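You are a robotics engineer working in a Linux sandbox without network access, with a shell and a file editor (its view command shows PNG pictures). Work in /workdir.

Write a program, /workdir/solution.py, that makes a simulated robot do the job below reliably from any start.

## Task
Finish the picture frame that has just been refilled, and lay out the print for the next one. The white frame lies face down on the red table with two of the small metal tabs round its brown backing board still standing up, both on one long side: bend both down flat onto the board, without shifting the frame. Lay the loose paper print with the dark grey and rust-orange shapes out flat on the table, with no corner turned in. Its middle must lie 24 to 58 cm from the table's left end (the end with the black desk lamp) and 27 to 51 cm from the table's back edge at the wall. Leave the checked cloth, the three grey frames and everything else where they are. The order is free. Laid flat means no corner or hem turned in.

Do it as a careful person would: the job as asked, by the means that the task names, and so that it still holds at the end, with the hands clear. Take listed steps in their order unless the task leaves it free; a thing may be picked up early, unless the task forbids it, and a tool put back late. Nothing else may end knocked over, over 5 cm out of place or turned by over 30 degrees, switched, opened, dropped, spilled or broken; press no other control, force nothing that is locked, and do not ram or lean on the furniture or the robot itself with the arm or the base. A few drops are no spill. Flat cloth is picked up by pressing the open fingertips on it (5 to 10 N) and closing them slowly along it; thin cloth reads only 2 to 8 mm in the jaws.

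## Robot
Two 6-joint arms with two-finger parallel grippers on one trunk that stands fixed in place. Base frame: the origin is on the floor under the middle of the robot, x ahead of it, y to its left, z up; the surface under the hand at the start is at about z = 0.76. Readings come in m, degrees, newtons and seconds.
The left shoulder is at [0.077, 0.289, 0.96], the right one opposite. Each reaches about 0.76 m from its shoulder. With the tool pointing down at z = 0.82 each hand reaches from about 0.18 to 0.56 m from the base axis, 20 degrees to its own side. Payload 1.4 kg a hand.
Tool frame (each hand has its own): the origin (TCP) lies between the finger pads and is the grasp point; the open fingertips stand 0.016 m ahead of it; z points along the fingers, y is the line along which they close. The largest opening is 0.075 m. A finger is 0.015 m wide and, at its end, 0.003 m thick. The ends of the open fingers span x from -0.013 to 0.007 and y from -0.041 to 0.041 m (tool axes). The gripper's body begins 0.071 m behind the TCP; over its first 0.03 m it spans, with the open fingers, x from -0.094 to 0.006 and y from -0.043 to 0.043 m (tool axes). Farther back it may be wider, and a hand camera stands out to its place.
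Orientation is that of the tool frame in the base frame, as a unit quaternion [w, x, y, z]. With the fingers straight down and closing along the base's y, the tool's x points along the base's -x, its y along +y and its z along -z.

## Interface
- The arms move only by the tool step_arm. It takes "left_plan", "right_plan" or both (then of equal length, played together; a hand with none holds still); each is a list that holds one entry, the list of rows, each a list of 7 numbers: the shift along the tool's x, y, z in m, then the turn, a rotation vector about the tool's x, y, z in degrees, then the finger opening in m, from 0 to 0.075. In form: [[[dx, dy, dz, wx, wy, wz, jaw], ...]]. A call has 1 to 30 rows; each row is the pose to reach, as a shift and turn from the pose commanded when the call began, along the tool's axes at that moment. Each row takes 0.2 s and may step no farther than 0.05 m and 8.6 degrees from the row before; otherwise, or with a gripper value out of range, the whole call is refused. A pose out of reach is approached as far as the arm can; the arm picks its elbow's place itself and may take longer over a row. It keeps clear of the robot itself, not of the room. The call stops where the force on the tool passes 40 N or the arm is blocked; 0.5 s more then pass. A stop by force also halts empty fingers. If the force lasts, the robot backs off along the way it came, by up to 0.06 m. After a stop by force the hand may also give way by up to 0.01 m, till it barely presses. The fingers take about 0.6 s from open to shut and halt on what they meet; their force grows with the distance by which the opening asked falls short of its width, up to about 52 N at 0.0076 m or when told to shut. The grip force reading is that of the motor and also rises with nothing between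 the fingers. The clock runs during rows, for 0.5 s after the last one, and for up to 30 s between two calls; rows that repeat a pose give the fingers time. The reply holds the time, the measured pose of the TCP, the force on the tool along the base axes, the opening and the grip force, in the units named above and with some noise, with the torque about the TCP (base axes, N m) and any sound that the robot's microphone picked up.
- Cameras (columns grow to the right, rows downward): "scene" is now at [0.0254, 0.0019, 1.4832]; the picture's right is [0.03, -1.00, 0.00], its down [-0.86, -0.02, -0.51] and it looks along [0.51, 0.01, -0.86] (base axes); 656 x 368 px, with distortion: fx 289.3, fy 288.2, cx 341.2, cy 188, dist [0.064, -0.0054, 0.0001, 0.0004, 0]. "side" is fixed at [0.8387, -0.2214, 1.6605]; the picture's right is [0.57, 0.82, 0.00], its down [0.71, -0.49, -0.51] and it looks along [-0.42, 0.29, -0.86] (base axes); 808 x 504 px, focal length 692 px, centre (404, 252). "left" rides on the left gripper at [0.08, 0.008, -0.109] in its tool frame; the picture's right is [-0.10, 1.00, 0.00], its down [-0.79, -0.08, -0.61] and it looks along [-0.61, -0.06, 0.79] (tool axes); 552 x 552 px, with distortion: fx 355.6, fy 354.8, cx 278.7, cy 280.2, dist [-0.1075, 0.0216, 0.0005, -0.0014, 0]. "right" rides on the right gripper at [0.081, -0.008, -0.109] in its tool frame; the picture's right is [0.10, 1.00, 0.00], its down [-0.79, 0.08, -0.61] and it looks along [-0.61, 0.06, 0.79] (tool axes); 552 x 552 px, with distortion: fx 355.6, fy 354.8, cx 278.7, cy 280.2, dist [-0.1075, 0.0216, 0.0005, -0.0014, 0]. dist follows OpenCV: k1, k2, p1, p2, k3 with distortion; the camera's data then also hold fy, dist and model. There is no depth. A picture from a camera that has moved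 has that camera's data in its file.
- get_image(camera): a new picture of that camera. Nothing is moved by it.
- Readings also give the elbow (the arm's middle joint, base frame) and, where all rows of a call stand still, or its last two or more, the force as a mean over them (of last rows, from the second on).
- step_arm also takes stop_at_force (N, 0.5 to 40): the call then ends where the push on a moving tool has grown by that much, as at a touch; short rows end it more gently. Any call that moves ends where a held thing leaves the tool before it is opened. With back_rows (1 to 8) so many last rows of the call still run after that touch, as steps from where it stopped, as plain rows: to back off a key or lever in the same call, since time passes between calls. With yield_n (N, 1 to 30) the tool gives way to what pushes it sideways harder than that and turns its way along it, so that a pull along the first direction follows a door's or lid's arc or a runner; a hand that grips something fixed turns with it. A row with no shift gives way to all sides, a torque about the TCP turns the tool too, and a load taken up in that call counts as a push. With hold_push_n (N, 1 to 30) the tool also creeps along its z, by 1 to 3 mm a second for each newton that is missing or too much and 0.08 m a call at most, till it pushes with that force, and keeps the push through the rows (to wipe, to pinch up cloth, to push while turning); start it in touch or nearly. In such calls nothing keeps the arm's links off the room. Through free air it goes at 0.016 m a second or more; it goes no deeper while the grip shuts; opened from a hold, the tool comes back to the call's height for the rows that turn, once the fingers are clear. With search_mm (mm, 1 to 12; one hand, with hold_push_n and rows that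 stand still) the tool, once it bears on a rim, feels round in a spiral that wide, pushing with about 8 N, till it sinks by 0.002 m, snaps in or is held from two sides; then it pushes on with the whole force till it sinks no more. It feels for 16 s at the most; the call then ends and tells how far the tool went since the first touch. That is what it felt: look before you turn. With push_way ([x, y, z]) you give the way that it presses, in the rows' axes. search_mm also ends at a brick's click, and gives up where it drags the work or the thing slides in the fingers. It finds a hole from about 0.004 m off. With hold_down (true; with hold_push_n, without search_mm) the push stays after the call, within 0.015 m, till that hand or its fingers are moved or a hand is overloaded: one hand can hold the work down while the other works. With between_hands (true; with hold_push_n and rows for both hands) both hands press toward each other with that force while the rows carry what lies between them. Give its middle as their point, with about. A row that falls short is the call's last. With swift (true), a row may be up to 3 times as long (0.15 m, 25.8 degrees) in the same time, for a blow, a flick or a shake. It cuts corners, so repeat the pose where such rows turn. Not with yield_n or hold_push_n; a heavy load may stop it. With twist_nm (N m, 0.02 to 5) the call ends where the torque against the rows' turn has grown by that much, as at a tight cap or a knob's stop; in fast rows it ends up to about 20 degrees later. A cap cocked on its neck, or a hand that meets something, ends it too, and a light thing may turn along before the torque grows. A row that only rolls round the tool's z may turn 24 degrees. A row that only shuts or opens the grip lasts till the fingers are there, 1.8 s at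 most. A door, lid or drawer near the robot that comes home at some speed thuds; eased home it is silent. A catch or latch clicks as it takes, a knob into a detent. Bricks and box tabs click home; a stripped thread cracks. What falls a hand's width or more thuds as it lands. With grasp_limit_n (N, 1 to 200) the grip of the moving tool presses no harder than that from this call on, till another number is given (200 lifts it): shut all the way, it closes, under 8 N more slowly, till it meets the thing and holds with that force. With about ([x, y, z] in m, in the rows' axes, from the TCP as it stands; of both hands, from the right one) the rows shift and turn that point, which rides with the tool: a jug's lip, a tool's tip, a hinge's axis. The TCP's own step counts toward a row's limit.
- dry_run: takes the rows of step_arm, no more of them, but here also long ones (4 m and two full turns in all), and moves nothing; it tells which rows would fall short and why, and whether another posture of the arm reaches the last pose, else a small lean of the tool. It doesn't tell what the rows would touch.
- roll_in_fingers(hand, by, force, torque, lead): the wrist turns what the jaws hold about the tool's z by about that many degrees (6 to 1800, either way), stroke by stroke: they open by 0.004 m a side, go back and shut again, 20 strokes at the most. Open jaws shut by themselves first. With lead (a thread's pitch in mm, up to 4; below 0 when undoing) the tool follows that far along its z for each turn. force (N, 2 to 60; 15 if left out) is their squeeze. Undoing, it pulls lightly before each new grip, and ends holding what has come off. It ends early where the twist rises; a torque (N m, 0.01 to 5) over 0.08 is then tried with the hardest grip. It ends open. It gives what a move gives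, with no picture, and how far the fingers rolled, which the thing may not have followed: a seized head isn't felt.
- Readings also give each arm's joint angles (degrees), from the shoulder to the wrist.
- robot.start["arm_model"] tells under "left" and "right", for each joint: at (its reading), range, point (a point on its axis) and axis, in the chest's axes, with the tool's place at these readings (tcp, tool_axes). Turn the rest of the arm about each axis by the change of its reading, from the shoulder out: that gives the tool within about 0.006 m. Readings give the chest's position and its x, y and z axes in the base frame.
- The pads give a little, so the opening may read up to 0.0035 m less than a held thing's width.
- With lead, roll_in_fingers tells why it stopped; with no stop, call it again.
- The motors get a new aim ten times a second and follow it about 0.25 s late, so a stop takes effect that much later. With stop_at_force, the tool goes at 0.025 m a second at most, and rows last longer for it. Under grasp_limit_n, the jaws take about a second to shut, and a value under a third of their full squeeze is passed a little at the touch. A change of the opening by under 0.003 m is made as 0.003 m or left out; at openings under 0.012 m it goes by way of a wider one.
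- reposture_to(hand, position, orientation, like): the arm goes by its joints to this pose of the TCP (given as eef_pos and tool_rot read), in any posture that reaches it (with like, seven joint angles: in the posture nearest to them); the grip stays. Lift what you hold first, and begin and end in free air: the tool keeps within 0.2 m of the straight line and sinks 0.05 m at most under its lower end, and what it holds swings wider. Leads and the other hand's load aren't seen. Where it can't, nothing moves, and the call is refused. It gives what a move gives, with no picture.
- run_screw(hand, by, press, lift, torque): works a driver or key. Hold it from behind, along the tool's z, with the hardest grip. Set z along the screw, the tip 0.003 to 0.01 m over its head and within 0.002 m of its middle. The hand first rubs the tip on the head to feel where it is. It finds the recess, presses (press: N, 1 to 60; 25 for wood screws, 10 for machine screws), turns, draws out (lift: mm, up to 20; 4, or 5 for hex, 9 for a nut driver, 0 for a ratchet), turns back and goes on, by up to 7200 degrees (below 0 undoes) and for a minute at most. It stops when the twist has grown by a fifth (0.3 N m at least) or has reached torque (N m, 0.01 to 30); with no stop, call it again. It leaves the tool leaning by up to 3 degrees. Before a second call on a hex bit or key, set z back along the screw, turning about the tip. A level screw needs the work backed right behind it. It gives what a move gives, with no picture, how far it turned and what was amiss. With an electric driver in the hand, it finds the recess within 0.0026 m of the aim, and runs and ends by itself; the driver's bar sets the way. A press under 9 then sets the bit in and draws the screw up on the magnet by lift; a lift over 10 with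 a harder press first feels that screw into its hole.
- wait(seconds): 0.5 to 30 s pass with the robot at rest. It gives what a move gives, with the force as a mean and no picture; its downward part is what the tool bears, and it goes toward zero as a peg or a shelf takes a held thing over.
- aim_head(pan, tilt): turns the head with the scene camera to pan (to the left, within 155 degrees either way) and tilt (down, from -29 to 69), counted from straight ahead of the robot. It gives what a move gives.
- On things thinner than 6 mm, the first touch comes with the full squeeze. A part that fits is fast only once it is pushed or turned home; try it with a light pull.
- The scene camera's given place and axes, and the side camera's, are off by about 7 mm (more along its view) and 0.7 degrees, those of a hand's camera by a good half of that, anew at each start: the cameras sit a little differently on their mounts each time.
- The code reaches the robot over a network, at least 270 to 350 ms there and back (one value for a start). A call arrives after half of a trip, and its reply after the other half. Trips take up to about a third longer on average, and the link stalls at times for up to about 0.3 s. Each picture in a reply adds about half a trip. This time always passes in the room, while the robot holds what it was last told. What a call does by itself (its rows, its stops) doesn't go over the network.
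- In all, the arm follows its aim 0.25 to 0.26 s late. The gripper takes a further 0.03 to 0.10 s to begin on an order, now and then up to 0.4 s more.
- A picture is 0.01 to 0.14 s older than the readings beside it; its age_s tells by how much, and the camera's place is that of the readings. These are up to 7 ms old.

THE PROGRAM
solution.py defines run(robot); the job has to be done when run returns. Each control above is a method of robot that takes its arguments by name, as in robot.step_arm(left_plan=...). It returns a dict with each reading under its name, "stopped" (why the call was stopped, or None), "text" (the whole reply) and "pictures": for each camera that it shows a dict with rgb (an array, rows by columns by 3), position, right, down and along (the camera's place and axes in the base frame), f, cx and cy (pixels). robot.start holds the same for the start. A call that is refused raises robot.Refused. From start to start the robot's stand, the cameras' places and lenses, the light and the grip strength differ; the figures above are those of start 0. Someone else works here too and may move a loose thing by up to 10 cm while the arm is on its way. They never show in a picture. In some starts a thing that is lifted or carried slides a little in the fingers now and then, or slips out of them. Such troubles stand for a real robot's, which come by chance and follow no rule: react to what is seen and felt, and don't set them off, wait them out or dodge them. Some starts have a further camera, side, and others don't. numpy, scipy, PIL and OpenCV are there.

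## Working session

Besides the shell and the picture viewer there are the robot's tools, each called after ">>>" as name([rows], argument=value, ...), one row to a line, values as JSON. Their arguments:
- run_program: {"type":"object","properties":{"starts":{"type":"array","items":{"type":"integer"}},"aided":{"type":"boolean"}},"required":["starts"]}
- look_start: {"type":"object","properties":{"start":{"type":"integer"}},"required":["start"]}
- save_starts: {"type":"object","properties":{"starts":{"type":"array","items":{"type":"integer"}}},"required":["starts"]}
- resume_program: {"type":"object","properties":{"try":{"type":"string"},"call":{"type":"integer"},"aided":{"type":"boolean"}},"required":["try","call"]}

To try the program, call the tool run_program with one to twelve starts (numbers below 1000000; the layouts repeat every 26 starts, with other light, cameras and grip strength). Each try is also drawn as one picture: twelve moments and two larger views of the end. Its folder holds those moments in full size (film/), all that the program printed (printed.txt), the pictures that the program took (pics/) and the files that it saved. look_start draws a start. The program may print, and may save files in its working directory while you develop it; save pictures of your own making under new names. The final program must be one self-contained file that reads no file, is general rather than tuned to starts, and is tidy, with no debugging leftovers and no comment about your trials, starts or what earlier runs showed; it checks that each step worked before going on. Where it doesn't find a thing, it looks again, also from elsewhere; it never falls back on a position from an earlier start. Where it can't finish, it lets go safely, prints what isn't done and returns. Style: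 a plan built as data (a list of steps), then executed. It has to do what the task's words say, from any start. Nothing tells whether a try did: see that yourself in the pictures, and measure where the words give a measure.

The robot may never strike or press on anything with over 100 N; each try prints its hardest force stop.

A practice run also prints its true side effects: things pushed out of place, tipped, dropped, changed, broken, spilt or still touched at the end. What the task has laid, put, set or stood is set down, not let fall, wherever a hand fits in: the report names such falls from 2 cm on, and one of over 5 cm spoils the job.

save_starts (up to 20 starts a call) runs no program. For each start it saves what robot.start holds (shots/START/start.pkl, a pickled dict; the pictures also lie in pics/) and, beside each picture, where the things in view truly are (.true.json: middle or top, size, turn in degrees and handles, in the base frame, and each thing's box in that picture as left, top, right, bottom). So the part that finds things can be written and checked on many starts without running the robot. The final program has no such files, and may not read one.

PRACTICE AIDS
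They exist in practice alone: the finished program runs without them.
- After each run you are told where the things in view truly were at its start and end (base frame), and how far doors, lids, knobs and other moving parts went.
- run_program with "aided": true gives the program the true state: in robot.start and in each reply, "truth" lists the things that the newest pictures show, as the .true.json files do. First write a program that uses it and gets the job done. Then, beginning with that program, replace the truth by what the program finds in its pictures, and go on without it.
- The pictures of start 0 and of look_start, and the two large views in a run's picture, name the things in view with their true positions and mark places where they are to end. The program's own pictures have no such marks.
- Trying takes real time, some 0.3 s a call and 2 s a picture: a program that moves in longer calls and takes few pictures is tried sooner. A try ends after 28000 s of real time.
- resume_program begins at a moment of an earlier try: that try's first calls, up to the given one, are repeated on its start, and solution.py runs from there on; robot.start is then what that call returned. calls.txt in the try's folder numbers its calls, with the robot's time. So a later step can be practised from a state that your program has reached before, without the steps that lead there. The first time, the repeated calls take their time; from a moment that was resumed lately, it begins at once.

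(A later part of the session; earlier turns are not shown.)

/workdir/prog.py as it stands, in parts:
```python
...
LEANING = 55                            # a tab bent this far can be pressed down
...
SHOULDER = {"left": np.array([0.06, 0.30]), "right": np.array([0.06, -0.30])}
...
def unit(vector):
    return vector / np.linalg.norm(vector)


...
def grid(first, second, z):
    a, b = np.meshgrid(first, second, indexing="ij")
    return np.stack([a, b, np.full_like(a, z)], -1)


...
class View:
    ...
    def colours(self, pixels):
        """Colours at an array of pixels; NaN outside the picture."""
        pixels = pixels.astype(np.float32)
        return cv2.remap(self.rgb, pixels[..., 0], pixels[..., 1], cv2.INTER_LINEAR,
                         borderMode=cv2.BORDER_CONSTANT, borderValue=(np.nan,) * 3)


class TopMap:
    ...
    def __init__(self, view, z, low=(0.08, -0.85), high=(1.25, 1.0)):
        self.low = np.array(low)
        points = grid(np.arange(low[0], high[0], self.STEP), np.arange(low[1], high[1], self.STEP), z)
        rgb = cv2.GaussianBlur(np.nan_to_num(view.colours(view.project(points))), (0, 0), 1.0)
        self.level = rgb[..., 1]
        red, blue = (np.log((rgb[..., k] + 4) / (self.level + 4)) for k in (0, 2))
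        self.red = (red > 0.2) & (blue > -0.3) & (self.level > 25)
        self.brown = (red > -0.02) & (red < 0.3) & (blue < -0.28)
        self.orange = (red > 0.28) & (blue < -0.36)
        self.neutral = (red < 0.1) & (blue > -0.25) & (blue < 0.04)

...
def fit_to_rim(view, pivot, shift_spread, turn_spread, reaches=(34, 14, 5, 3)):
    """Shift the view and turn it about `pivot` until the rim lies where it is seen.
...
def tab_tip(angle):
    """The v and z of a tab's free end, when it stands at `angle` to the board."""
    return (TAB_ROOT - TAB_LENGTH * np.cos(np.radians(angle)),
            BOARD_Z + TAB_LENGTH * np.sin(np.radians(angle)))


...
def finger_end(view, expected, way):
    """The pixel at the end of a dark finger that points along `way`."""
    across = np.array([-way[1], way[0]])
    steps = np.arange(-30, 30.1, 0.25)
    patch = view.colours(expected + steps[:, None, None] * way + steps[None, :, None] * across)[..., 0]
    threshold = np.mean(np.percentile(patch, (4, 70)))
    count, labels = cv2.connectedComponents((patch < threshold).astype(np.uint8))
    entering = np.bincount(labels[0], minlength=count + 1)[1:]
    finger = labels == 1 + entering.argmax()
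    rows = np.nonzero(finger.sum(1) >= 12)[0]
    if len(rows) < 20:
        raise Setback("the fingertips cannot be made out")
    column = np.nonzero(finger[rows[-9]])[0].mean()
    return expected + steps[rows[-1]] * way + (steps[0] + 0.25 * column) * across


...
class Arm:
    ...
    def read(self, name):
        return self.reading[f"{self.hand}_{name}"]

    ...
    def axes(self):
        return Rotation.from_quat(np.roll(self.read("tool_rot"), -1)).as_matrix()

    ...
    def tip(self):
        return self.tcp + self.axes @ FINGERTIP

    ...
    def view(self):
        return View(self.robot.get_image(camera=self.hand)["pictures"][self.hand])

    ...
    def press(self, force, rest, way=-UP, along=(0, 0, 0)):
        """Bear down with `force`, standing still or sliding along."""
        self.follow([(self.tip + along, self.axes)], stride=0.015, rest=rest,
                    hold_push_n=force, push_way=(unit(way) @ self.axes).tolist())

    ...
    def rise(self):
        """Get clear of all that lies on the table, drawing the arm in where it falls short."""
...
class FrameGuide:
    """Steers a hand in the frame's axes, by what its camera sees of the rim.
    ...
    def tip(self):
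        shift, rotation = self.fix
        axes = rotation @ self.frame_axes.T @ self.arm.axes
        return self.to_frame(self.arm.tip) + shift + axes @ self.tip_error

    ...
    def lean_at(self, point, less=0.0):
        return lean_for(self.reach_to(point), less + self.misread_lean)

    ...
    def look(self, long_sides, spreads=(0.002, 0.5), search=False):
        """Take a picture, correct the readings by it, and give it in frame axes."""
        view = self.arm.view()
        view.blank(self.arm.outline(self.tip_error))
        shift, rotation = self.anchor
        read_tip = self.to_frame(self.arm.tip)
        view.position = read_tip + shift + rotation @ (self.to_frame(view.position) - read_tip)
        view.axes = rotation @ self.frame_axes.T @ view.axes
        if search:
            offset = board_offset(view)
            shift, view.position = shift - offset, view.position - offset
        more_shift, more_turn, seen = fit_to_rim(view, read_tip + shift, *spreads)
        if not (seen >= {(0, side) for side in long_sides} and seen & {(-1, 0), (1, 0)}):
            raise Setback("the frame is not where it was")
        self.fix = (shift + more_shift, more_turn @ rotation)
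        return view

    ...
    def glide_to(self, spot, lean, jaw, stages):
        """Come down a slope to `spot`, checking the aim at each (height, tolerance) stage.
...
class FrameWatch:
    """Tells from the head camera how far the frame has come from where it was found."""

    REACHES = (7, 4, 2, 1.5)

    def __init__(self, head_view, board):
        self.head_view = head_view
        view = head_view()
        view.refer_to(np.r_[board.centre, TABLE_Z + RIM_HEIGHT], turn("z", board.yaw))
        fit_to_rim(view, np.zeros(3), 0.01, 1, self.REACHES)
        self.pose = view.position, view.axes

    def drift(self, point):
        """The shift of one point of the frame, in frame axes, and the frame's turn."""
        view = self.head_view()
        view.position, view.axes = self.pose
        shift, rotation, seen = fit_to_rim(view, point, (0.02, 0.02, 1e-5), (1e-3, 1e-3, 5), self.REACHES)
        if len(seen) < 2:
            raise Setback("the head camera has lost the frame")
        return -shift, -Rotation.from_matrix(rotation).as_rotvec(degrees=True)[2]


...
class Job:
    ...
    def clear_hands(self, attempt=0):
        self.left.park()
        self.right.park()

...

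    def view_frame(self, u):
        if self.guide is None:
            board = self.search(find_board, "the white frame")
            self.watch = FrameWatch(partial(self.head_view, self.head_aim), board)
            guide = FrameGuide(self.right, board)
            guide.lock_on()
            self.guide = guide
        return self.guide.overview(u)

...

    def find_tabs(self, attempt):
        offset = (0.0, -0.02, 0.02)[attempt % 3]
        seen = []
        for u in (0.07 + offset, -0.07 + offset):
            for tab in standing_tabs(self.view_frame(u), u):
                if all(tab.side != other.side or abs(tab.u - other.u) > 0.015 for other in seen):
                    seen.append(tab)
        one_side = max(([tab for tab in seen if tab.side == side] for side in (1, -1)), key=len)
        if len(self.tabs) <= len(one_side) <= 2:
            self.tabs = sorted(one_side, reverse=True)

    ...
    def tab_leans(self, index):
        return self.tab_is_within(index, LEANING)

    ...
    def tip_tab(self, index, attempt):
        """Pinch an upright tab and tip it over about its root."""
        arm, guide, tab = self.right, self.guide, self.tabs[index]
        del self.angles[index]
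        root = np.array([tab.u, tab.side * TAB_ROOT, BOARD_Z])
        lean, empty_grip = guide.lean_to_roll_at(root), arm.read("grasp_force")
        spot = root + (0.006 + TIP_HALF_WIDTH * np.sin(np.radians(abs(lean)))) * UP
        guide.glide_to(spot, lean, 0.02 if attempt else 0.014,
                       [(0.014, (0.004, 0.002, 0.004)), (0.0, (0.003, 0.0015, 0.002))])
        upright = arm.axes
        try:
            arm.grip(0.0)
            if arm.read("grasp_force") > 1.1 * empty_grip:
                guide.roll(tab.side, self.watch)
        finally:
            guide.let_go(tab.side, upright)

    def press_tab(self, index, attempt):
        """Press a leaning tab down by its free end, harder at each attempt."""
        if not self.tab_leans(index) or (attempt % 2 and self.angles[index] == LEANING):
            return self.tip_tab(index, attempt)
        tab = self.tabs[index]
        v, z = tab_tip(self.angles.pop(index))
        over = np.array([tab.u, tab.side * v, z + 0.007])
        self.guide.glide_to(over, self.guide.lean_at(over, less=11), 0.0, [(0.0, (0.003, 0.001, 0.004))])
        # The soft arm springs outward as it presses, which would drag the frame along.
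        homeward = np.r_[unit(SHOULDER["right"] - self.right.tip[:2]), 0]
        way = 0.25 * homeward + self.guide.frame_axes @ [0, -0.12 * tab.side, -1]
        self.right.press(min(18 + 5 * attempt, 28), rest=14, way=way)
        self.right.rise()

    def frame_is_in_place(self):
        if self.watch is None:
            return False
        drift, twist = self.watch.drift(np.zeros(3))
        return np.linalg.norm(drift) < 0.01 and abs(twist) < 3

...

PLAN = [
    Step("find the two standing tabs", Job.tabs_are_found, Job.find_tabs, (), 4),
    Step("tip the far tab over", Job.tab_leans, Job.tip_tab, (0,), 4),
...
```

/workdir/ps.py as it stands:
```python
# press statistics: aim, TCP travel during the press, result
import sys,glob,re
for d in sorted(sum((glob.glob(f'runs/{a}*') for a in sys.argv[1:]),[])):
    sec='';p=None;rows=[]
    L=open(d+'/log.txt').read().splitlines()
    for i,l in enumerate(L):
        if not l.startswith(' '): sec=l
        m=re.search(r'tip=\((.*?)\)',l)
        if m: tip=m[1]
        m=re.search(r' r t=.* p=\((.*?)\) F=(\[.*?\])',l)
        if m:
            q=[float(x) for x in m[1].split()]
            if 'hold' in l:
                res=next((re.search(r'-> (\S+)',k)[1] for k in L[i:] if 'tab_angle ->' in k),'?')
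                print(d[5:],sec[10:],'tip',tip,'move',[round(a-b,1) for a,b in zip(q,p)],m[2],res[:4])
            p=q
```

>>> run_program(starts=[6,20,13], aided=true)

```text
start 6: the program ran to its end; ended at 204 s after 133 calls; force stops 0; side effects: frame white was pushed out of place; picture: runs/026_start6/film.png
truly, at the start (base frame, m): rust abstract print middle [0.711, 0.019, 0.761], its own corners [[0.567, 0.131, 0.761], [0.557, -0.079, 0.761], [0.854, -0.092, 0.761], [0.864, 0.118, 0.761]], 100% lying open; near left table part top [0.615, 0.32, 0.76], turned -90.0 degrees; white frame lower left tab middle [0.375, -0.234, 0.779], turned to 90.0 degrees (shut 0.0, open 92.0); white frame bottom tab middle [0.306, -0.34, 0.772], turned to -0.0 degrees (shut 0.0, open 92.0); white frame backing board middle [0.45, -0.34, 0.77], turned -90.0 degrees; white frame pane middle [0.45, -0.34, 0.768], turned -90.0 degrees; white picture frame middle [0.45, -0.34, 0.768], turned -90.0 degrees; right table drawer middle [0.447, -0.183, 0.671], slid to 0.0 (shut 0.0, open 0.34); white frame lower right tab middle [0.375, -0.44, 0.772], turned to -0.0 degrees (shut 0.0, open 92.0); checked cloth middle [0.599, -0.132, 0.766], its own corners [[0.664, -0.178, 0.765], [0.681, -0.206, 0.763], [0.686, -0.2, 0.761], [0.602, -0.121, 0.77]], 26% lying open; white frame hanger ring middle [0.567, -0.34, 0.773], turned to -0.0 degrees (shut 0.0, open 165.0); white frame upper right tab middle [0.525, -0.44, 0.772], turned to -0.0 degrees (shut 0.0, open 92.0)
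truly, at the end (base frame, m): rust abstract print middle [0.608, 0.25, 0.76], its own corners [[0.464, 0.362, 0.76], [0.455, 0.152, 0.76], [0.751, 0.138, 0.76], [0.761, 0.348, 0.761]], 100% lying open; near left table part top [0.615, 0.32, 0.76], turned -90.0 degrees; white frame lower left tab middle [0.434, -0.268, 0.772], turned to -0.0 degrees (shut 0.0, open 92.0); white frame bottom tab middle [0.363, -0.367, 0.772], turned to -0.0 degrees (shut 0.0, open 92.0); white frame lower right tab middle [0.431, -0.468, 0.772], turned to -0.0 degrees (shut 0.0, open 92.0); white frame backing board middle [0.508, -0.37, 0.77], turned -91.0 degrees; white picture frame middle [0.507, -0.369, 0.768], turned -91.0 degrees; left table drawer middle [0.447, 0.39, 0.671], slid to 0.0 (shut 0.0, open 0.34); spray bottle middle [0.53, 0.65, 0.895], turned -80.0 degrees; dry-wipe marker middle [0.576, 0.546, 0.769], turned -108.0 degrees; white frame hanger ring middle [0.625, -0.372, 0.773], turned to -0.0 degrees (shut 0.0, open 165.0)
truly, parts that move: white frame lower left tab turns from 0 (shut) to 92 (open) degrees: 90 at the start, -0 to 90 on the way, -0 at the end; white frame bottom tab turns from 0 (shut) to 92 (open) degrees: -0 at the start, -0 to -0 on the way, -0 at the end; right table drawer slides from 0 (shut) to 340 (open) mm: 0 at the start, 0 to 0 on the way, 0 at the end; white frame lower right tab turns from 0 (shut) to 92 (open) degrees: -0 at the start, -0 to -0 on the way, -0 at the end; white frame hanger ring turns from 0 (shut) to 165 (open) degrees: -0 at the start, -0 to -0 on the way, -0 at the end; white frame upper right tab turns from 0 (shut) to 92 (open) degrees: -0 at the start, -0 to -0 on the way, -0 at the end; left table drawer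 slides from 0 (shut) to 340 (open) mm: 0 at the start, 0 to 0 on the way, 0 at the end; spray bottle trigger turns from 0 (shut) to 20 (open) degrees: -0 at the start, -0 to -0 on the way, -0 at the end
tip the far tab over: the frame is not where it was
slide the print to its place: the print is not where it was
Done.

start 20: the program ran to its end; ended at 208 s after 138 calls; force stops 0; side effects: frame white was pushed out of place; picture: runs/026_start20/film.png
truly, at the start (base frame, m): rust abstract print middle [0.661, -0.031, 0.761], its own corners [[0.517, 0.081, 0.761], [0.507, -0.129, 0.761], [0.804, -0.142, 0.761], [0.814, 0.068, 0.761]], 100% lying open; near left table part top [0.565, 0.27, 0.76], turned -90.0 degrees; white frame backing board middle [0.4, -0.39, 0.77], turned -90.0 degrees; white frame pane middle [0.4, -0.39, 0.768], turned -90.0 degrees; white picture frame middle [0.4, -0.39, 0.768], turned -90.0 degrees; white frame hanger ring middle [0.517, -0.39, 0.773], turned to -0.0 degrees (shut 0.0, open 165.0); white frame lower right tab middle [0.325, -0.49, 0.772], turned to -0.0 degrees (shut 0.0, open 92.0); checked cloth middle [0.549, -0.182, 0.766], its own corners [[0.614, -0.228, 0.765], [0.631, -0.256, 0.763], [0.636, -0.25, 0.761], [0.552, -0.171, 0.77]], 26% lying open; right table drawer middle [0.397, -0.233, 0.671], slid to 0.0 (shut 0.0, open 0.34); white frame upper right tab middle [0.475, -0.49, 0.772], turned to -0.0 degrees (shut 0.0, open 92.0); white frame top tab middle [0.544, -0.435, 0.772], turned to -0.0 degrees (shut 0.0, open 92.0)
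truly, at the end (base frame, m): rust abstract print middle [0.573, 0.202, 0.76], its own corners [[0.433, 0.32, 0.76], [0.416, 0.111, 0.76], [0.712, 0.085, 0.76], [0.729, 0.294, 0.761]], 100% lying open; near left table part top [0.565, 0.27, 0.76], turned -90.0 degrees; white frame lower left tab middle [0.377, -0.317, 0.772], turned to -0.0 degrees (shut 0.0, open 92.0); white frame bottom tab middle [0.308, -0.417, 0.772], turned to -0.0 degrees (shut 0.0, open 92.0); white frame lower right tab middle [0.377, -0.518, 0.772], turned to -0.0 degrees (shut 0.0, open 92.0); white frame backing board middle [0.453, -0.418, 0.77], turned -90.0 degrees; white frame pane middle [0.452, -0.418, 0.768], turned -90.0 degrees; white picture frame middle [0.452, -0.417, 0.768], turned -90.0 degrees; spray bottle middle [0.48, 0.6, 0.895], turned -80.0 degrees; left table drawer middle [0.397, 0.34, 0.671], slid to 0.0 (shut 0.0, open 0.34); white frame upper right tab middle [0.527, -0.518, 0.772], turned to -0.0 degrees (shut 0.0, open 92.0); dry-wipe marker middle [0.526, 0.496, 0.769], turned -108.0 degrees; white frame hanger ring middle [0.57, -0.418, 0.773], turned to -0.0 degrees (shut 0.0, open 165.0); marker cap middle [0.575, 0.48, 0.769], turned -108.0 degrees; right table drawer middle [0.397, -0.233, 0.671], slid to 0.0 (shut 0.0, open 0.34)
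truly, parts that move: white frame hanger ring turns from 0 (shut) to 165 (open) degrees: -0 at the start, -0 to -0 on the way, -0 at the end; white frame lower right tab turns from 0 (shut) to 92 (open) degrees: -0 at the start, -0 to -0 on the way, -0 at the end; right table drawer slides from 0 (shut) to 340 (open) mm: 0 at the start, 0 to 0 on the way, 0 at the end; white frame upper right tab turns from 0 (shut) to 92 (open) degrees: -0 at the start, -0 to -0 on the way, -0 at the end; white frame top tab turns from 0 (shut) to 92 (open) degrees: -0 at the start, -0 to -0 on the way, -0 at the end; spray bottle trigger turns from 0 (shut) to 20 (open) degrees: -0 at the start, -0 to -0 on the way, -0 at the end; left table drawer slides from 0 (shut) to 340 (open) mm: 0 at the start, 0 to 0 on the way, 0 at the end; white frame lower left tab turns from 0 (shut) to 92 (open) degrees: 90 at the start, -0 to 90 on the way, -0 at the end
tip the far tab over: the frame is not where it was
slide the print to its place: the print is not where it was
Done.

start 13: the program ran to its end; ended at 211 s after 144 calls; force stops 0; side effects: frame white was pushed out of place; picture: runs/026_start13/film.png
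truly, at the start (base frame, m): rust abstract print middle [0.611, -0.031, 0.761], its own corners [[0.467, 0.081, 0.761], [0.457, -0.129, 0.761], [0.754, -0.142, 0.761], [0.764, 0.068, 0.761]], 100% lying open; near left table part top [0.515, 0.27, 0.76], turned -90.0 degrees; white frame upper left tab middle [0.425, -0.284, 0.779], turned to 90.0 degrees (shut 0.0, open 92.0); white frame backing board middle [0.35, -0.39, 0.77], turned -90.0 degrees; white frame pane middle [0.35, -0.39, 0.768], turned -90.0 degrees; white picture frame middle [0.35, -0.39, 0.768], turned -90.0 degrees; white frame bottom tab middle [0.206, -0.39, 0.772], turned to -0.0 degrees (shut 0.0, open 92.0); checked cloth middle [0.499, -0.182, 0.766], its own corners [[0.564, -0.228, 0.765], [0.581, -0.256, 0.763], [0.586, -0.25, 0.761], [0.502, -0.171, 0.77]], 26% lying open; white frame lower right tab middle [0.275, -0.49, 0.772], turned to -0.0 degrees (shut 0.0, open 92.0); white frame upper right tab middle [0.425, -0.49, 0.772], turned to -0.0 degrees (shut 0.0, open 92.0); white frame top tab middle [0.494, -0.435, 0.772], turned to -0.0 degrees (shut 0.0, open 92.0)
truly, at the end (base frame, m): rust abstract print middle [0.543, 0.235, 0.76], its own corners [[0.398, 0.345, 0.76], [0.391, 0.135, 0.76], [0.688, 0.126, 0.76], [0.694, 0.336, 0.761]], 100% lying open; near left table part top [0.515, 0.27, 0.76], turned -90.0 degrees; white frame upper left tab middle [0.471, -0.315, 0.772], turned to -0.0 degrees (shut 0.0, open 92.0); white frame lower left tab middle [0.321, -0.315, 0.772], turned to -0.0 degrees (shut 0.0, open 92.0); white frame bottom tab middle [0.252, -0.415, 0.772], turned to -0.0 degrees (shut 0.0, open 92.0); white frame lower right tab middle [0.321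, -0.516, 0.772], turned to -0.0 degrees (shut 0.0, open 92.0); white frame backing board middle [0.398, -0.417, 0.77], turned -90.0 degrees; white frame pane middle [0.396, -0.415, 0.768], turned -90.0 degrees; white picture frame middle [0.396, -0.415, 0.768], turned -90.0 degrees; spray bottle middle [0.43, 0.6, 0.895], turned -80.0 degrees; white frame upper right tab middle [0.471, -0.516, 0.772], turned to -0.0 degrees (shut 0.0, open 92.0); dry-wipe marker middle [0.476, 0.496, 0.769], turned -108.0 degrees; marker cap middle [0.525, 0.48, 0.769], turned -108.0 degrees; tumbler middle [0.58, 0.51, 0.806], turned -90.0 degrees; checked cloth middle [0.499, -0.182, 0.766], its own corners [[0.564, -0.228, 0.765], [0.581, -0.256, 0.763], [0.586, -0.25, 0.761], [0.502, -0.171, 0.77]], 26% lying open
truly, parts that move: white frame upper left tab turns from 0 (shut) to 92 (open) degrees: 90 at the start, -0 to 90 on the way, -0 at the end; white frame bottom tab turns from 0 (shut) to 92 (open) degrees: -0 at the start, -0 to -0 on the way, -0 at the end; white frame lower right tab turns from 0 (shut) to 92 (open) degrees: -0 at the start, -0 to -0 on the way, -0 at the end; white frame upper right tab turns from 0 (shut) to 92 (open) degrees: -0 at the start, -0 to -0 on the way, -0 at the end; white frame top tab turns from 0 (shut) to 92 (open) degrees: -0 at the start, -0 to -0 on the way, -0 at the end; spray bottle trigger turns from 0 (shut) to 20 (open) degrees: -0 at the start, -0 to -0 on the way, -0 at the end; white frame lower left tab turns from 0 (shut) to 92 (open) degrees: 90 at the start, -0 to 90 on the way, -0 at the end; white frame hanger ring turns from 0 (shut) to 165 (open) degrees: -0 at the start, -0 to -0 on the way, -0 at the end
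tip the far tab over: the frame is not where it was
slide the print to its place: the print is not where it was
Done.
```

```bash
cd /workdir; python fr.py 026 | sed -E 's/( d\([^)]*\))+( d\([^)]*\))/ ..\2/g'; awk '/MOVE frame/{f=1} /standing_tabs/{if(f)exit} f' runs/026_start6/log.txt | sed 's/cl=\[[^]]*\]//; s/pr=\[[^]]*\],1.0//' | cut -c1-170
```

```text
026_start6 turn=[ 2.1 -0.5  3. ] !!right hand out of reach, approached as far as the arm can: r 
   tip_t 
   tip_t 3x(74.8 107.2 5.3) G55.8/45.4 .. d(1.4,-1.0,-0.3) [l=90.0,u=46.1 seen 55 fr(58,-30,-1)] 
   press 3x(72.7 100.5 11.3) F16.2 [l=90.0,u=3.5 seen 2 fr(58,-30,-1)] 
   tip_t 3x(-74.5 107.2 1.9) G56.5/46.0 .. d(1.2,0.8,-0.3) [l=41.0,u=3.5 seen 43 fr(58,-29,-1)] 
   press 2x(-75.8 98.5 9.5) F17.9 [l=-0.0,u=3.5 seen 3 fr(57,-29,-1)] d(0.2,0.4,-0.3) F5.2 F9.1 
   slide pr=[0.626, 0.046] seen[0.6287, 0.0575] 
   slide F6.2 F5.9 pr=[0.608, 0.25] seen[0.6098, 0.2592] 
   tip the far tab over: the frame is not where it was
slide the print to its place: the print is not where it was
Done.
026_start13 turn=[-1.  -1.2 -0.4] 
   tip_t 
   tip_t 3x(75.6 106.3 2.6) G49.5/40.4 .. d(0.3,-0.5,-0.1) [u=37.3 seen 40 fr(46,-25,0)] 
   press 3x(74.6 97.1 10.0) F17.2 [u=-0.0 seen 3 fr(46,-25,0)] 
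   tip_t 3x(-78.0 106.9 0.5) G48.8/39.8 .. d(-0.1,-0.6,-0.0) [l=38.7,u=-0.0 seen 40 fr(46,-25,0)] 
   press 5x(-75.6 96.1 10.6) F20.5 [l=38.5,u=-0.0 seen 40 fr(46,-25,0)] 
   press 5x(-75.7 98.0 10.8) F23.5 [l=-0.0,u=-0.0 seen 5 fr(46,-25,0)] d(-0.4,-0.6,-0.1) F4.9 F5.3 
   slide cl=[0.499, -0.182] pr=[0.675, -0.023] seen[ 0.6633, -0.0224] 
   slide F4.0 F9.6 cl=[0.499, -0.182] pr=[0.543, 0.235] seen[0.533 , 0.2349] 
   tip the far tab over: the frame is not where it was
slide the print to its place: the print is not where it was
Done.
026_start20 turn=[-0.   2.3  3.1] 
   tip_t 
   tip_t 3x(76.4 106.9 3.2) G55.6/45.0 .. d(1.4,1.1,-0.0) [u=35.9 seen 36 fr(53,-28,0)] 
   press 2x(75.8 97.0 11.4) F16.7 [u=-0.0 seen 3 fr(53,-28,0)] 
   tip_t 3x(-74.3 107.3 2.3) G55.7/45.1 .. d(-0.2,1.3,0.1) [l=39.1,u=-0.0 seen 40 fr(52,-27,0)] 
   press 5x(-74.4 99.0 10.9) F18.7 [l=-0.0,u=-0.0 seen 1 fr(52,-27,0)] d(-0.4,1.4,0.1) F5.7 F6.5 
   slide pr=[0.724, -0.024] seen[ 0.7052, -0.0272] 
   slide F4.8 F9.4 pr=[0.573, 0.202] seen[0.56  , 0.1947] 
   tip the far tab over: the frame is not where it was
slide the print to its place: the print is not where it was
Done.
MOVE frame
  [16] r t=23.4 n=3 p=(490.0 -336.7 874.1) F=[-4.7, 1.5, -0.6] gap=0.0 G=46.7     fr=[0.45, -0.34],-90.0 l=90.0  u=90.0
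  [17] r t=24.9 n=3 p=(490.3 -336.9 824.6) F=[1.2, 0.8, -0.6] gap=0.0 G=46.5     fr=[0.45, -0.34],-90.0 l=90.0  u=90.0
  [18] r t=29.1 n=16 p=(491.2 -337.9 786.8) F=[-0.1, 0.3, 6.7] gap=0.0 G=45.7 {'hold_push_n': 6}    fr=[0.45, -0.34],-90.0 l=90.0  u=90.0
  [19] r t=31.6 n=8 p=(552.3 -371.0 786.8) F=[-8.2, 2.6, 6.6] gap=0.0 G=46.1 {'hold_push_n': 6}    fr=[0.507, -0.37],-91.0 l=90.0  u=90.0
  [20] r t=32.9 n=3 p=(554.8 -372.3 820.1) F=[-3.8, 0.5, -0.4] gap=0.0 G=45.4   !!right hand out of reach, approached as far as the arm can: row 2 (row 2: the arm can't t
  [21] r t=34.4 n=3 p=(504.5 -365.7 850.3) F=[10.2, -1.0, 0.0] gap=0.0 G=45.8     fr=[0.507, -0.37],-91.0 l=90.0  u=90.0
  [22] r t=35.9 n=3 p=(517.5 -337.6 879.6) F=[5.2, -0.3, 0.2] gap=0.0 G=45.8     fr=[0.507, -0.37],-91.0 l=90.0  u=90.0
tip_tab (0, 0)
  [23] r t=37.8 n=5 p=(499.1 -225.6 842.7) F=[-1.9, -0.1, 1.3] gap=0.0139 G=0.1     fr=[0.507, -0.37],-91.0 l=90.0  u=90.0
  [24] p07_right.pkl  fr=[0.507, -0.37],-91.0 l=90.0 
view_frame (np.float64(0.07475000000000008),)
  [25] r t=41.5 n=11 p=(249.3 -447.1 990.2) F=[-0.3, 1.6, -1.2] gap=0.0139 G=0.0    fr=[0.507, -0.37],-91.0 l=90.0 
  [26] p08_scene.pkl fr=[0.507, -0.37],-91.0 l=90.0 
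       find_board -> Rect(centre=array([ 0.5162, -0.3587]), size=array([0.295, 0.205]), yaw=0.0)
  [27] p09_scene.pkl fr=[0.507, -0.37],-91.0 l=90.0 
  [28] r t=45.3 n=7 p=(449.1 -352.7 979.4) F=[-6.0, 0.5, -2.5] gap=0.0 G=46.5     fr=[0.507, -0.37],-91.0 l=90.0 
  [29] p10_right.pkl  fr=[0.507, -0.37],-91.0 l=90.0 
       tip=(-55.8 16.2 189.1) shift=(10.4 10.3 1.6) turn=[ 2.  -0.4  3.3] te=(0.0 0.0 0.0)
  [30] r t=48.0 n=6 p=(445.5 -359.6 873.4) F=[-0.1, -0.1, 0.7] gap=0.0749 G=0.1     fr=[0.507, -0.37],-91.0 l=90.0 
  [31] p11_right.pkl  fr=[0.507, -0.37],-91.0 l=90.0 
  [32] r t=50.7 n=6 p=(571.1 -365.6 867.3) F=[-6.2, 0.0, -0.5] gap=0.0 G=45.4     fr=[0.507, -0.37],-91.0 l=90.0 
  [33] p12_right.pkl  fr=[0.507, -0.37],-91.0 l=90.0  u=90.0
       tip=(69.6 1.3 76.7) shift=(8.6 9.5 1.3) turn=[0.9 0.  3.8] te=(0.7 -0.1 1.1)
```

```bash
cd /workdir && cat > solution.py <<'E'
import sys
sys.path.insert(0,'/workdir')
import numpy as np, devwrap
def patch(prog,px):
    del prog.PLAN[6:8]
    full=prog.ROLLS;short=[(14,11,0,0),full,(14,11,10,3,0,0),full]
    roll=prog.FrameGuide.roll;done=set()
    def r(s,side,watch):
        k=s.tip[0]>0
        prog.ROLLS=full if k in done else ((14,11,0,0) if k else (14,11,10,3,0,0))
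        done.add(k)
        return roll(s,side,watch)
    prog.FrameGuide.roll=r
def run(robot): devwrap.run(robot,patch)
E
```

```text
(no output)
```

>>> run_program(starts=[3,21], aided=true)

```text
start 3: the program ran to its end; ended at 160 s after 120 calls; force stops 0; side effects: none; picture: runs/027_start3/film.png
truly, at the start (base frame, m): rust abstract print middle [0.711, 0.019, 0.761], its own corners [[0.567, 0.131, 0.761], [0.557, -0.079, 0.761], [0.854, -0.092, 0.761], [0.864, 0.118, 0.761]], 100% lying open; near left table part top [0.615, 0.32, 0.76], turned -90.0 degrees; white frame lower left tab middle [0.375, -0.234, 0.779], turned to 90.0 degrees (shut 0.0, open 92.0); white frame bottom tab middle [0.306, -0.34, 0.772], turned to -0.0 degrees (shut 0.0, open 92.0); white frame backing board middle [0.45, -0.34, 0.77], turned -90.0 degrees; white picture frame middle [0.45, -0.34, 0.768], turned -90.0 degrees; white frame lower right tab middle [0.375, -0.44, 0.772], turned to -0.0 degrees (shut 0.0, open 92.0); right table drawer middle [0.447, -0.183, 0.671], slid to 0.0 (shut 0.0, open 0.34); checked cloth middle [0.599, -0.132, 0.766], its own corners [[0.664, -0.178, 0.765], [0.681, -0.206, 0.763], [0.686, -0.2, 0.761], [0.602, -0.121, 0.77]], 26% lying open; white frame upper right tab middle [0.525, -0.44, 0.772], turned to -0.0 degrees (shut 0.0, open 92.0)
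truly, at the end (base frame, m): rust abstract print middle [0.711, 0.019, 0.761], its own corners [[0.567, 0.131, 0.761], [0.557, -0.079, 0.761], [0.854, -0.092, 0.761], [0.864, 0.118, 0.761]], 100% lying open; near left table part top [0.615, 0.32, 0.76], turned -90.0 degrees; white frame lower left tab middle [0.376, -0.24, 0.772], turned to -0.0 degrees (shut 0.0, open 92.0); white frame bottom tab middle [0.307, -0.341, 0.772], turned to -0.0 degrees (shut 0.0, open 92.0); white frame backing board middle [0.45, -0.341, 0.77], turned -90.0 degrees; white picture frame middle [0.451, -0.341, 0.768], turned -90.0 degrees; left table drawer middle [0.447, 0.39, 0.671], slid to 0.0 (shut 0.0, open 0.34); spray bottle middle [0.53, 0.65, 0.895], turned -80.0 degrees; dry-wipe marker middle [0.576, 0.546, 0.769], turned -108.0 degrees
truly, parts that move: white frame lower left tab turns from 0 (shut) to 92 (open) degrees: 90 at the start, -0 to 90 on the way, -0 at the end; white frame bottom tab turns from 0 (shut) to 92 (open) degrees: -0 at the start, -0 to -0 on the way, -0 at the end; white frame lower right tab turns from 0 (shut) to 92 (open) degrees: -0 at the start, -0 to -0 on the way, -0 at the end; right table drawer slides from 0 (shut) to 340 (open) mm: 0 at the start, 0 to 0 on the way, 0 at the end; white frame upper right tab turns from 0 (shut) to 92 (open) degrees: -0 at the start, -0 to -0 on the way, -0 at the end; left table drawer slides from 0 (shut) to 340 (open) mm: 0 at the start, 0 to 0 on the way, 0 at the end; spray bottle trigger turns from 0 (shut) to 20 (open) degrees: -0 at the start, -0 to -0 on the way, -0 at the end; white frame top tab turns from 0 (shut) to 92 (open) degrees: -0 at the start, -0 to -0 on the way, -0 at the end
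Done.

start 21: the program ran to its end; ended at 177 s after 129 calls; force stops 0; side effects: none; picture: runs/027_start21/film.png
truly, at the start (base frame, m): rust abstract print middle [0.661, -0.031, 0.761], its own corners [[0.517, 0.081, 0.761], [0.507, -0.129, 0.761], [0.804, -0.142, 0.761], [0.814, 0.068, 0.761]], 100% lying open; near left table part top [0.565, 0.27, 0.76], turned -90.0 degrees; white frame upper left tab middle [0.475, -0.284, 0.779], turned to 90.0 degrees (shut 0.0, open 92.0); white frame backing board middle [0.4, -0.39, 0.77], turned -90.0 degrees; white frame pane middle [0.4, -0.39, 0.768], turned -90.0 degrees; white picture frame middle [0.4, -0.39, 0.768], turned -90.0 degrees; white frame bottom tab middle [0.256, -0.39, 0.772], turned to -0.0 degrees (shut 0.0, open 92.0); white frame hanger ring middle [0.517, -0.39, 0.773], turned to -0.0 degrees (shut 0.0, open 165.0); checked cloth middle [0.549, -0.182, 0.766], its own corners [[0.614, -0.228, 0.765], [0.631, -0.256, 0.763], [0.636, -0.25, 0.761], [0.552, -0.171, 0.77]], 26% lying open; white frame lower right tab middle [0.325, -0.49, 0.772], turned to -0.0 degrees (shut 0.0, open 92.0); right table drawer middle [0.397, -0.233, 0.671], slid to 0.0 (shut 0.0, open 0.34); white frame upper right tab middle [0.475, -0.49, 0.772], turned to -0.0 degrees (shut 0.0, open 92.0)
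truly, at the end (base frame, m): rust abstract print middle [0.661, -0.031, 0.761], its own corners [[0.517, 0.081, 0.761], [0.507, -0.129, 0.761], [0.804, -0.142, 0.761], [0.814, 0.068, 0.761]], 100% lying open; near left table part top [0.565, 0.27, 0.76], turned -90.0 degrees; white frame upper left tab middle [0.476, -0.289, 0.772], turned to -0.0 degrees (shut 0.0, open 92.0); white frame lower left tab middle [0.326, -0.289, 0.772], turned to -0.0 degrees (shut 0.0, open 92.0); white frame bottom tab middle [0.257, -0.389, 0.772], turned to -0.0 degrees (shut 0.0, open 92.0); white frame lower right tab middle [0.326, -0.49, 0.772], turned to -0.0 degrees (shut 0.0, open 92.0); white frame backing board middle [0.399, -0.39, 0.77], turned -90.0 degrees; white picture frame middle [0.401, -0.389, 0.768], turned -90.0 degrees; white frame upper right tab middle [0.476, -0.49, 0.772], turned to -0.0 degrees (shut 0.0, open 92.0); white frame hanger ring middle [0.516, -0.389, 0.773], turned to -0.0 degrees (shut 0.0, open 165.0); spray bottle middle [0.48, 0.6, 0.895], turned -80.0 degrees; dry-wipe marker middle [0.526, 0.496, 0.769], turned -108.0 degrees; right table drawer middle [0.397, -0.233, 0.671], slid to 0.0 (shut 0.0, open 0.34); marker cap middle [0.575, 0.48, 0.769], turned -108.0 degrees
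truly, parts that move: white frame upper left tab turns from 0 (shut) to 92 (open) degrees: 90 at the start, -0 to 90 on the way, -0 at the end; white frame bottom tab turns from 0 (shut) to 92 (open) degrees: -0 at the start, -0 to -0 on the way, -0 at the end; white frame hanger ring turns from 0 (shut) to 165 (open) degrees: -0 at the start, -0 to -0 on the way, -0 at the end; white frame lower right tab turns from 0 (shut) to 92 (open) degrees: -0 at the start, -0 to -0 on the way, -0 at the end; right table drawer slides from 0 (shut) to 340 (open) mm: 0 at the start, 0 to 0 on the way, 0 at the end; white frame upper right tab turns from 0 (shut) to 92 (open) degrees: -0 at the start, -0 to -0 on the way, -0 at the end; spray bottle trigger turns from 0 (shut) to 20 (open) degrees: -0 at the start, -0 to -0 on the way, -0 at the end; white frame lower left tab turns from 0 (shut) to 92 (open) degrees: 90 at the start, -0 to 90 on the way, -0 at the end
Done.
```

```bash
cd /workdir && python fr.py 027; python ps.py 027
```

```text
027_start3 turn=[-1.5 -1.6 -3.4] 
   tip_t 5x(75.2 105.8 3.1) G51.8/39.0 d(0.3,-0.8,-0.1) d(2.0,-1.7,-0.5) d(1.9,-1.7,-0.5) d(1.9,-1.7,-0.5) [l=90.0,u=67.3 seen 55 fr(1,-1,0)] 
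   press 3x(74.7 99.1 11.7) F16.3 [l=90.0,u=67.3 seen 55 fr(1,-1,0)] 
   press d(2.7,-0.5,-0.4) d(2.5,-1.3,-0.5) d(-0.2,-3.6,0.1) d(-0.3,-3.5,0.1) d(-0.3,-3.3,0.1) d(0.5,-0.5,0.2) [l=90.0,u=38.3 seen 39 fr(1,-1,0)] 
   press 3x(76.3 97.6 9.0) F22.0 [l=90.0,u=-0.0 seen 3 fr(1,-1,0)] 
   tip_t 3x(-73.1 106.7 1.8) G52.1/42.2 d(0.6,-1.1,0.3) d(1.8,-1.2,0.1) d(1.8,-1.2,0.1) d(1.8,-1.2,0.1) d(1.8,-1.2,0.1) d(1.8,-1.2,0.1) [l=53.7,u=-0.0 seen 55 fr(2,-1,0)] 
   press 3x(-76.6 100.4 11.5) F20.1 [l=-0.0,u=-0.0 seen 3 fr(1,-1,0)] d(1.6,-0.6,0.1) 
   Done.
027_start21 turn=[ 0.3  2.6 -2.4] 
   tip_t 3x(76.9 105.8 2.7) G55.7/39.0 d(0.3,-1.5,-0.2) d(0.3,-1.2,-0.1) d(0.3,-1.2,-0.2) [u=68.2 seen 55 fr(-1,-3,0)] 
   press 3x(74.2 100.3 12.6) F17.3 [u=68.2 seen 55 fr(-1,-3,0)] 
   press d(-0.4,-1.1,-0.1) d(0.1,-1.7,-0.1) d(0.4,-2.3,-0.3) d(0.5,-2.3,-0.3) d(0.9,-1.2,-0.3) d(1.5,1.1,-0.0) d(1.5,1.1,-0.1) d(1.4,1.2,-0.0) [u=42.7 seen 44 fr(1,1,0)] 
   press 3x(77.8 97.0 10.6) F25.0 [u=42.3 seen 45 fr(1,1,0)] 
   press 3x(73.7 98.0 10.8) F24.1 [u=-0.0 seen 5 fr(1,1,0)] 
   tip_t 3x(-75.7 107.1 1.5) G56.6/45.7 d(0.8,1.3,0.1) d(1.2,1.3,0.0) d(1.1,1.4,-0.0) d(1.3,1.3,-0.0) d(1.3,1.3,-0.0) d(1.0,0.8,0.0) [l=55.4,u=-0.0 seen 55 fr(1,1,0)] 
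   press 3x(-77.3 99.1 12.6) F20.6 [l=-0.0,u=-0.0 seen 3 fr(1,1,0)] d(1.0,0.8,0.0) 
   Done.
027_start21 (0, 0) tip 74.2 100.3 12.6 move [-0.9, -4.1, -22.2] [3.3, 2.1, 17.3] 55
027_start21 (0, 2) tip 77.8 97.0 10.6 move [-1.8, -4.7, -21.3] [0.9, 2.0, 25.0] 44.8
027_start21 (0, 3) tip 73.7 98.0 10.8 move [2.4, -5.8, -20.5] [1.8, 1.3, 24.1] 4.95
027_start21 (1, 0) tip -77.3 99.1 12.6 move [4.4, -6.4, -19.1] [1.0, 1.3, 20.6] 3.14
027_start3 (0, 0) tip 74.7 99.1 11.7 move [-4.2, -3.4, -17.9] [2.2, 1.6, 16.3] 55
027_start3 (0, 2) tip 76.3 97.6 9.0 move [-0.4, -4.2, -14.9] [2.2, 0.9, 22.0] 2.62
027_start3 (1, 0) tip -76.6 100.4 11.5 move [3.6, -6.2, -17.3] [2.1, 0.3, 20.1] 2.92
```

```bash
cd /workdir && python - <<'E'
s=open('prog.py').read()
def rep(a,b):
    global s
    assert s.count(a)==1,(s.count(a),a)
    s=s.replace(a,b)
rep('''        if self.watch is None:
            return False
        drift''','''        if self.watch is None:
            return False
        self.clear_hands()
        drift''')
rep('''PLAN = [
''','''# Each step has a check, the action that brings it about (if any), their arguments,
# and the number of times that the action may be tried.
PLAN = [
''')
rep('''    def press_tab(self, index, attempt):
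        """Press a leaning tab down by its free end, harder at each attempt."""
        if not self.tab_leans(index) or (attempt % 2 and self.angles[index] == LEANING):
            return self.tip_tab(index, attempt)
        tab = self.tabs[index]
        v, z = tab_tip(self.angles.pop(index))
        over = np.array([tab.u, tab.side * v, z + 0.007])
        self.guide.glide_to(over, self.guide.lean_at(over, less=11), 0.0, [(0.0, (0.003, 0.001, 0.004))])
        # The soft arm springs outward as it presses, which would drag the frame along.
        homeward = np.r_[unit(SHOULDER["right"] - self.right.tip[:2]), 0]
        way = 0.25 * homeward + self.guide.frame_axes @ [0, -0.12 * tab.side, -1]
        self.right.press(min(18 + 5 * attempt, 28), rest=14, way=way)
        self.right.rise()
''','''    def press_tab(self, index, attempt):
        """Press a leaning tab down by its free end; one that is too steep is tipped anew."""
        if not self.tab_leans(index) or (attempt % 2 and self.angles[index] == LEANING):
            self.tip_tab(index, attempt)
            return
        arm, guide, tab = self.right, self.guide, self.tabs[index]
        v, z = tab_tip(self.angles.pop(index))
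        over = np.array([tab.u, tab.side * v, z + 0.007])
        guide.glide_to(over, guide.lean_at(over, less=11), 0.0, [(0.0, (0.003, 0.001, 0.004))])
        # The soft arm springs outward as it presses, which would drag the frame along.
        homeward = np.r_[unit(SHOULDER["right"] - arm.tip[:2]), 0]
        way = 0.25 * homeward + guide.frame_axes @ [0, -0.12 * tab.side, -1]
        arm.press(min(18 + 5 * attempt, 28), rest=14, way=way)
        arm.rise()
''')
rep('''        shift, rotation, seen = fit_to_rim(view, point, (0.02, 0.02, 1e-5), (1e-3, 1e-3, 5), self.REACHES)
''','''        shift, rotation, seen = fit_to_rim(view, point, *self.ON_THE_TABLE, self.REACHES)
''')
rep('''    REACHES = (7, 4, 2, 1.5)
''','''    REACHES = (7, 4, 2, 1.5)
    ON_THE_TABLE = ((0.02, 0.02, 1e-5), (1e-3, 1e-3, 5))    # spreads of its shift and turn
''')
rep('''            if arm.read("grasp_force") > 1.1 * empty_grip:
''','''            if arm.read("grasp_force") > 1.1 * empty_grip:    # the tab is between the fingers
''')
rep('''        """Take a picture, correct the readings by it, and give it in frame axes."""
''','''        """Take a picture, correct the readings by it, and give it in frame axes.

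        The rim has to show along `long_sides` and along one short side.
        """
''')
rep('''    def view_frame(self, u):
''','''    def view_frame(self, u):
        """A close view of the frame around `u`, finding the frame first if need be."""
''')
rep('''    def find_tabs(self, attempt):
''','''    def find_tabs(self, attempt):
        """Look along both long sides for upright tabs, from other places at each attempt."""
''')
open('prog.py','w').write(s)
E
awk 'length>100{print FILENAME": "FNR": "length}' prog.py; python -c "import prog"; grep -n -i -E "start [0-9]|run [0-9]|trial|debug|todo|truth|open\(" prog.py; sed -n '/^class FrameGuide/,/^class FrameWatch/p' prog.py
```

```text
prog.py: 144: 102
prog.py: 377: 103
class FrameGuide:
    """Steers a hand in the frame's axes, by what its camera sees of the rim.

    The arm's readings are put right by a shift and a turn.  Those from a wide
    view are kept as the anchor, from which close views may differ but little.
    """

    def __init__(self, arm, board):
        self.arm = arm
        self.origin = np.r_[board.centre, TABLE_Z + RIM_HEIGHT]
        self.frame_axes = turn("z", board.yaw)
        self.anchor = self.fix = (np.zeros(3), np.eye(3))
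        self.tip_error = np.zeros(3)

    def to_frame(self, point):
        return (point - self.origin) @ self.frame_axes

    @property
    def tip(self):
        shift, rotation = self.fix
        axes = rotation @ self.frame_axes.T @ self.arm.axes
        return self.to_frame(self.arm.tip) + shift + axes @ self.tip_error

    def arm_pose(self, tip, axes):
        """The readings at which the fingertips have this pose in the frame's axes."""
        shift, rotation = self.fix
        return (self.origin + self.frame_axes @ (tip - shift - axes @ self.tip_error),
                self.frame_axes @ rotation.T @ axes)

    @property
    def misread_lean(self):
        return Rotation.from_matrix(self.anchor[1]).as_rotvec(degrees=True)[1]

    def reach_to(self, point):
        return reach_of(self.arm.hand, self.origin + self.frame_axes @ point)

    def lean_at(self, point, less=0.0):
        return lean_for(self.reach_to(point), less + self.misread_lean)

    def lean_to_roll_at(self, point):
        """Close to the trunk the fingers lean back, which leaves room for the wrist to roll."""
        most = 200 * (self.reach_to(point) - 0.25) - self.misread_lean
        return min(self.lean_at(point), max(most, -10))

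    def go(self, tip, **options):
        self.arm.rise()
        self.arm.go(*self.arm_pose(np.array(tip), pointing_down(lean=self.lean_at(tip))), **options)

    def look(self, long_sides, spreads=(0.002, 0.5), search=False):
        """Take a picture, correct the readings by it, and give it in frame axes.

        The rim has to show along `long_sides` and along one short side.
        """
        view = self.arm.view()
        view.blank(self.arm.outline(self.tip_error))
        shift, rotation = self.anchor
        read_tip = self.to_frame(self.arm.tip)
        view.position = read_tip + shift + rotation @ (self.to_frame(view.position) - read_tip)
        view.axes = rotation @ self.frame_axes.T @ view.axes
        if search:
            offset = board_offset(view)
            shift, view.position = shift - offset, view.position - offset
        more_shift, more_turn, seen = fit_to_rim(view, read_tip + shift, *spreads)
        if not (seen >= {(0, side) for side in long_sides} and seen & {(-1, 0), (1, 0)}):
            raise Setback("the frame is not where it was")
        self.fix = (shift + more_shift, more_turn @ rotation)
        return view

    def lock_on(self):
        """Find the rim from high above, then the hand's own fingertips over the board."""
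        self.go((-0.065, 0.008, 0.18), jaw=0.0)
        self.look((-1, 1), (0.04, 6), search=True)
        self.anchor = self.fix
        self.go((-0.06, 0.008, 0.08), jaw=WIDE_OPEN, rest=3)
        self.tip_error = fingertip_error(self.arm.view(), self.arm.tcp, self.arm.axes,
                                         self.arm.read("finger_gap"))

    def glide_to(self, spot, lean, jaw, stages):
        """Come down a slope to `spot`, checking the aim at each (height, tolerance) stage.

        The joints have play, so they are kept turning one way: a miss is put right
        by backing up the slope and coming down it again.
        """
        arm, side, axes = self.arm, np.sign(spot[1]), pointing_down(lean=lean)
        slope = np.array([-0.5, 0.1 * side, 1.0])
        arm.follow([self.arm_pose(spot + height * slope, axes) for height in (0.065, 0.04)], jaw)
        self.look((side,))
        for height, tolerance in stages:
            for backing in (0.0, 0.025, 0.025, 0.025):
                by = spot + height * slope - self.tip
                way = [by + backing * slope, by] if backing else [by]
                arm.follow([(arm.tip + self.frame_axes @ leg, arm.axes) for leg in way],
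                           stride=0.012, rest=2)
                self.look((side,))
                miss = abs(spot + height * slope - self.tip)
                if np.all(miss < tolerance):
                    break
            if np.any(miss > 2 * np.array(tolerance)):
                raise Setback("the fingertips cannot be brought to the tab")

    def roll(self, side, watch):
        """Roll a pinched tab inward about its root, undoing any drift of the frame on the way."""
        arm, to_read = self.arm, self.frame_axes @ self.fix[1].T
        root = np.r_[self.tip[:2], BOARD_Z]
        lever = self.tip - root
        for angle in ROLLS:
            drift, twist = watch.drift(root)
            if not angle and np.linalg.norm(drift) < 0.0015:
                break
            roll = turn("x", side * angle)
            by = roll @ lever - lever - angle * SINK_PER_DEGREE * UP - np.clip(drift, -0.005, 0.005)
            lever, swing = roll @ lever, turn("z", -np.clip(twist, -1.5, 1.5)) @ roll
            arm.follow([(arm.tip + to_read @ by, to_read @ swing @ to_read.T @ arm.axes)])

    def let_go(self, side, upright):
        """Draw the fingers off a tab, and turn them back to `upright` once they are clear."""
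        arm, away = self.arm, self.frame_axes @ [-0.005, -0.013 * side, 0.02]
        arm.grip(0.005)
        arm.follow([(arm.tip + away, arm.axes), (arm.tip + 3 * away, upright)])
        arm.rise()

    def overview(self, u):
        """Look from over the board at both long sides around `u`."""
        self.go((u, 0.008, 0.08), jaw=0.0, rest=2)
        view = self.look((-1, 1), (0.005, 1))
        self.anchor = self.fix
        return view


class FrameWatch:
```

```bash
cd /workdir && python - <<'E'
s=open('prog.py').read()
def rep(a,b):
    global s
    assert s.count(a)==1,(s.count(a),a)
    s=s.replace(a,b)
rep('''        points = grid(np.arange(low[0], high[0], self.STEP), np.arange(low[1], high[1], self.STEP), z)
''','''        points = grid(*(np.arange(a, b, self.STEP) for a, b in zip(low, high)), z)
''')
rep('''    patch = view.colours(expected + steps[:, None, None] * way + steps[None, :, None] * across)[..., 0]
''','''    pixels = expected + steps[:, None, None] * way + steps[None, :, None] * across
    patch = view.colours(pixels)[..., 0]
''')
open('prog.py','w').write(s)
E
cp prog.py solution.py; cp prog.py prog_v4.py; python -c "import solution"; wc solution.py
```

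```text
  850  4416 37536 solution.py
```

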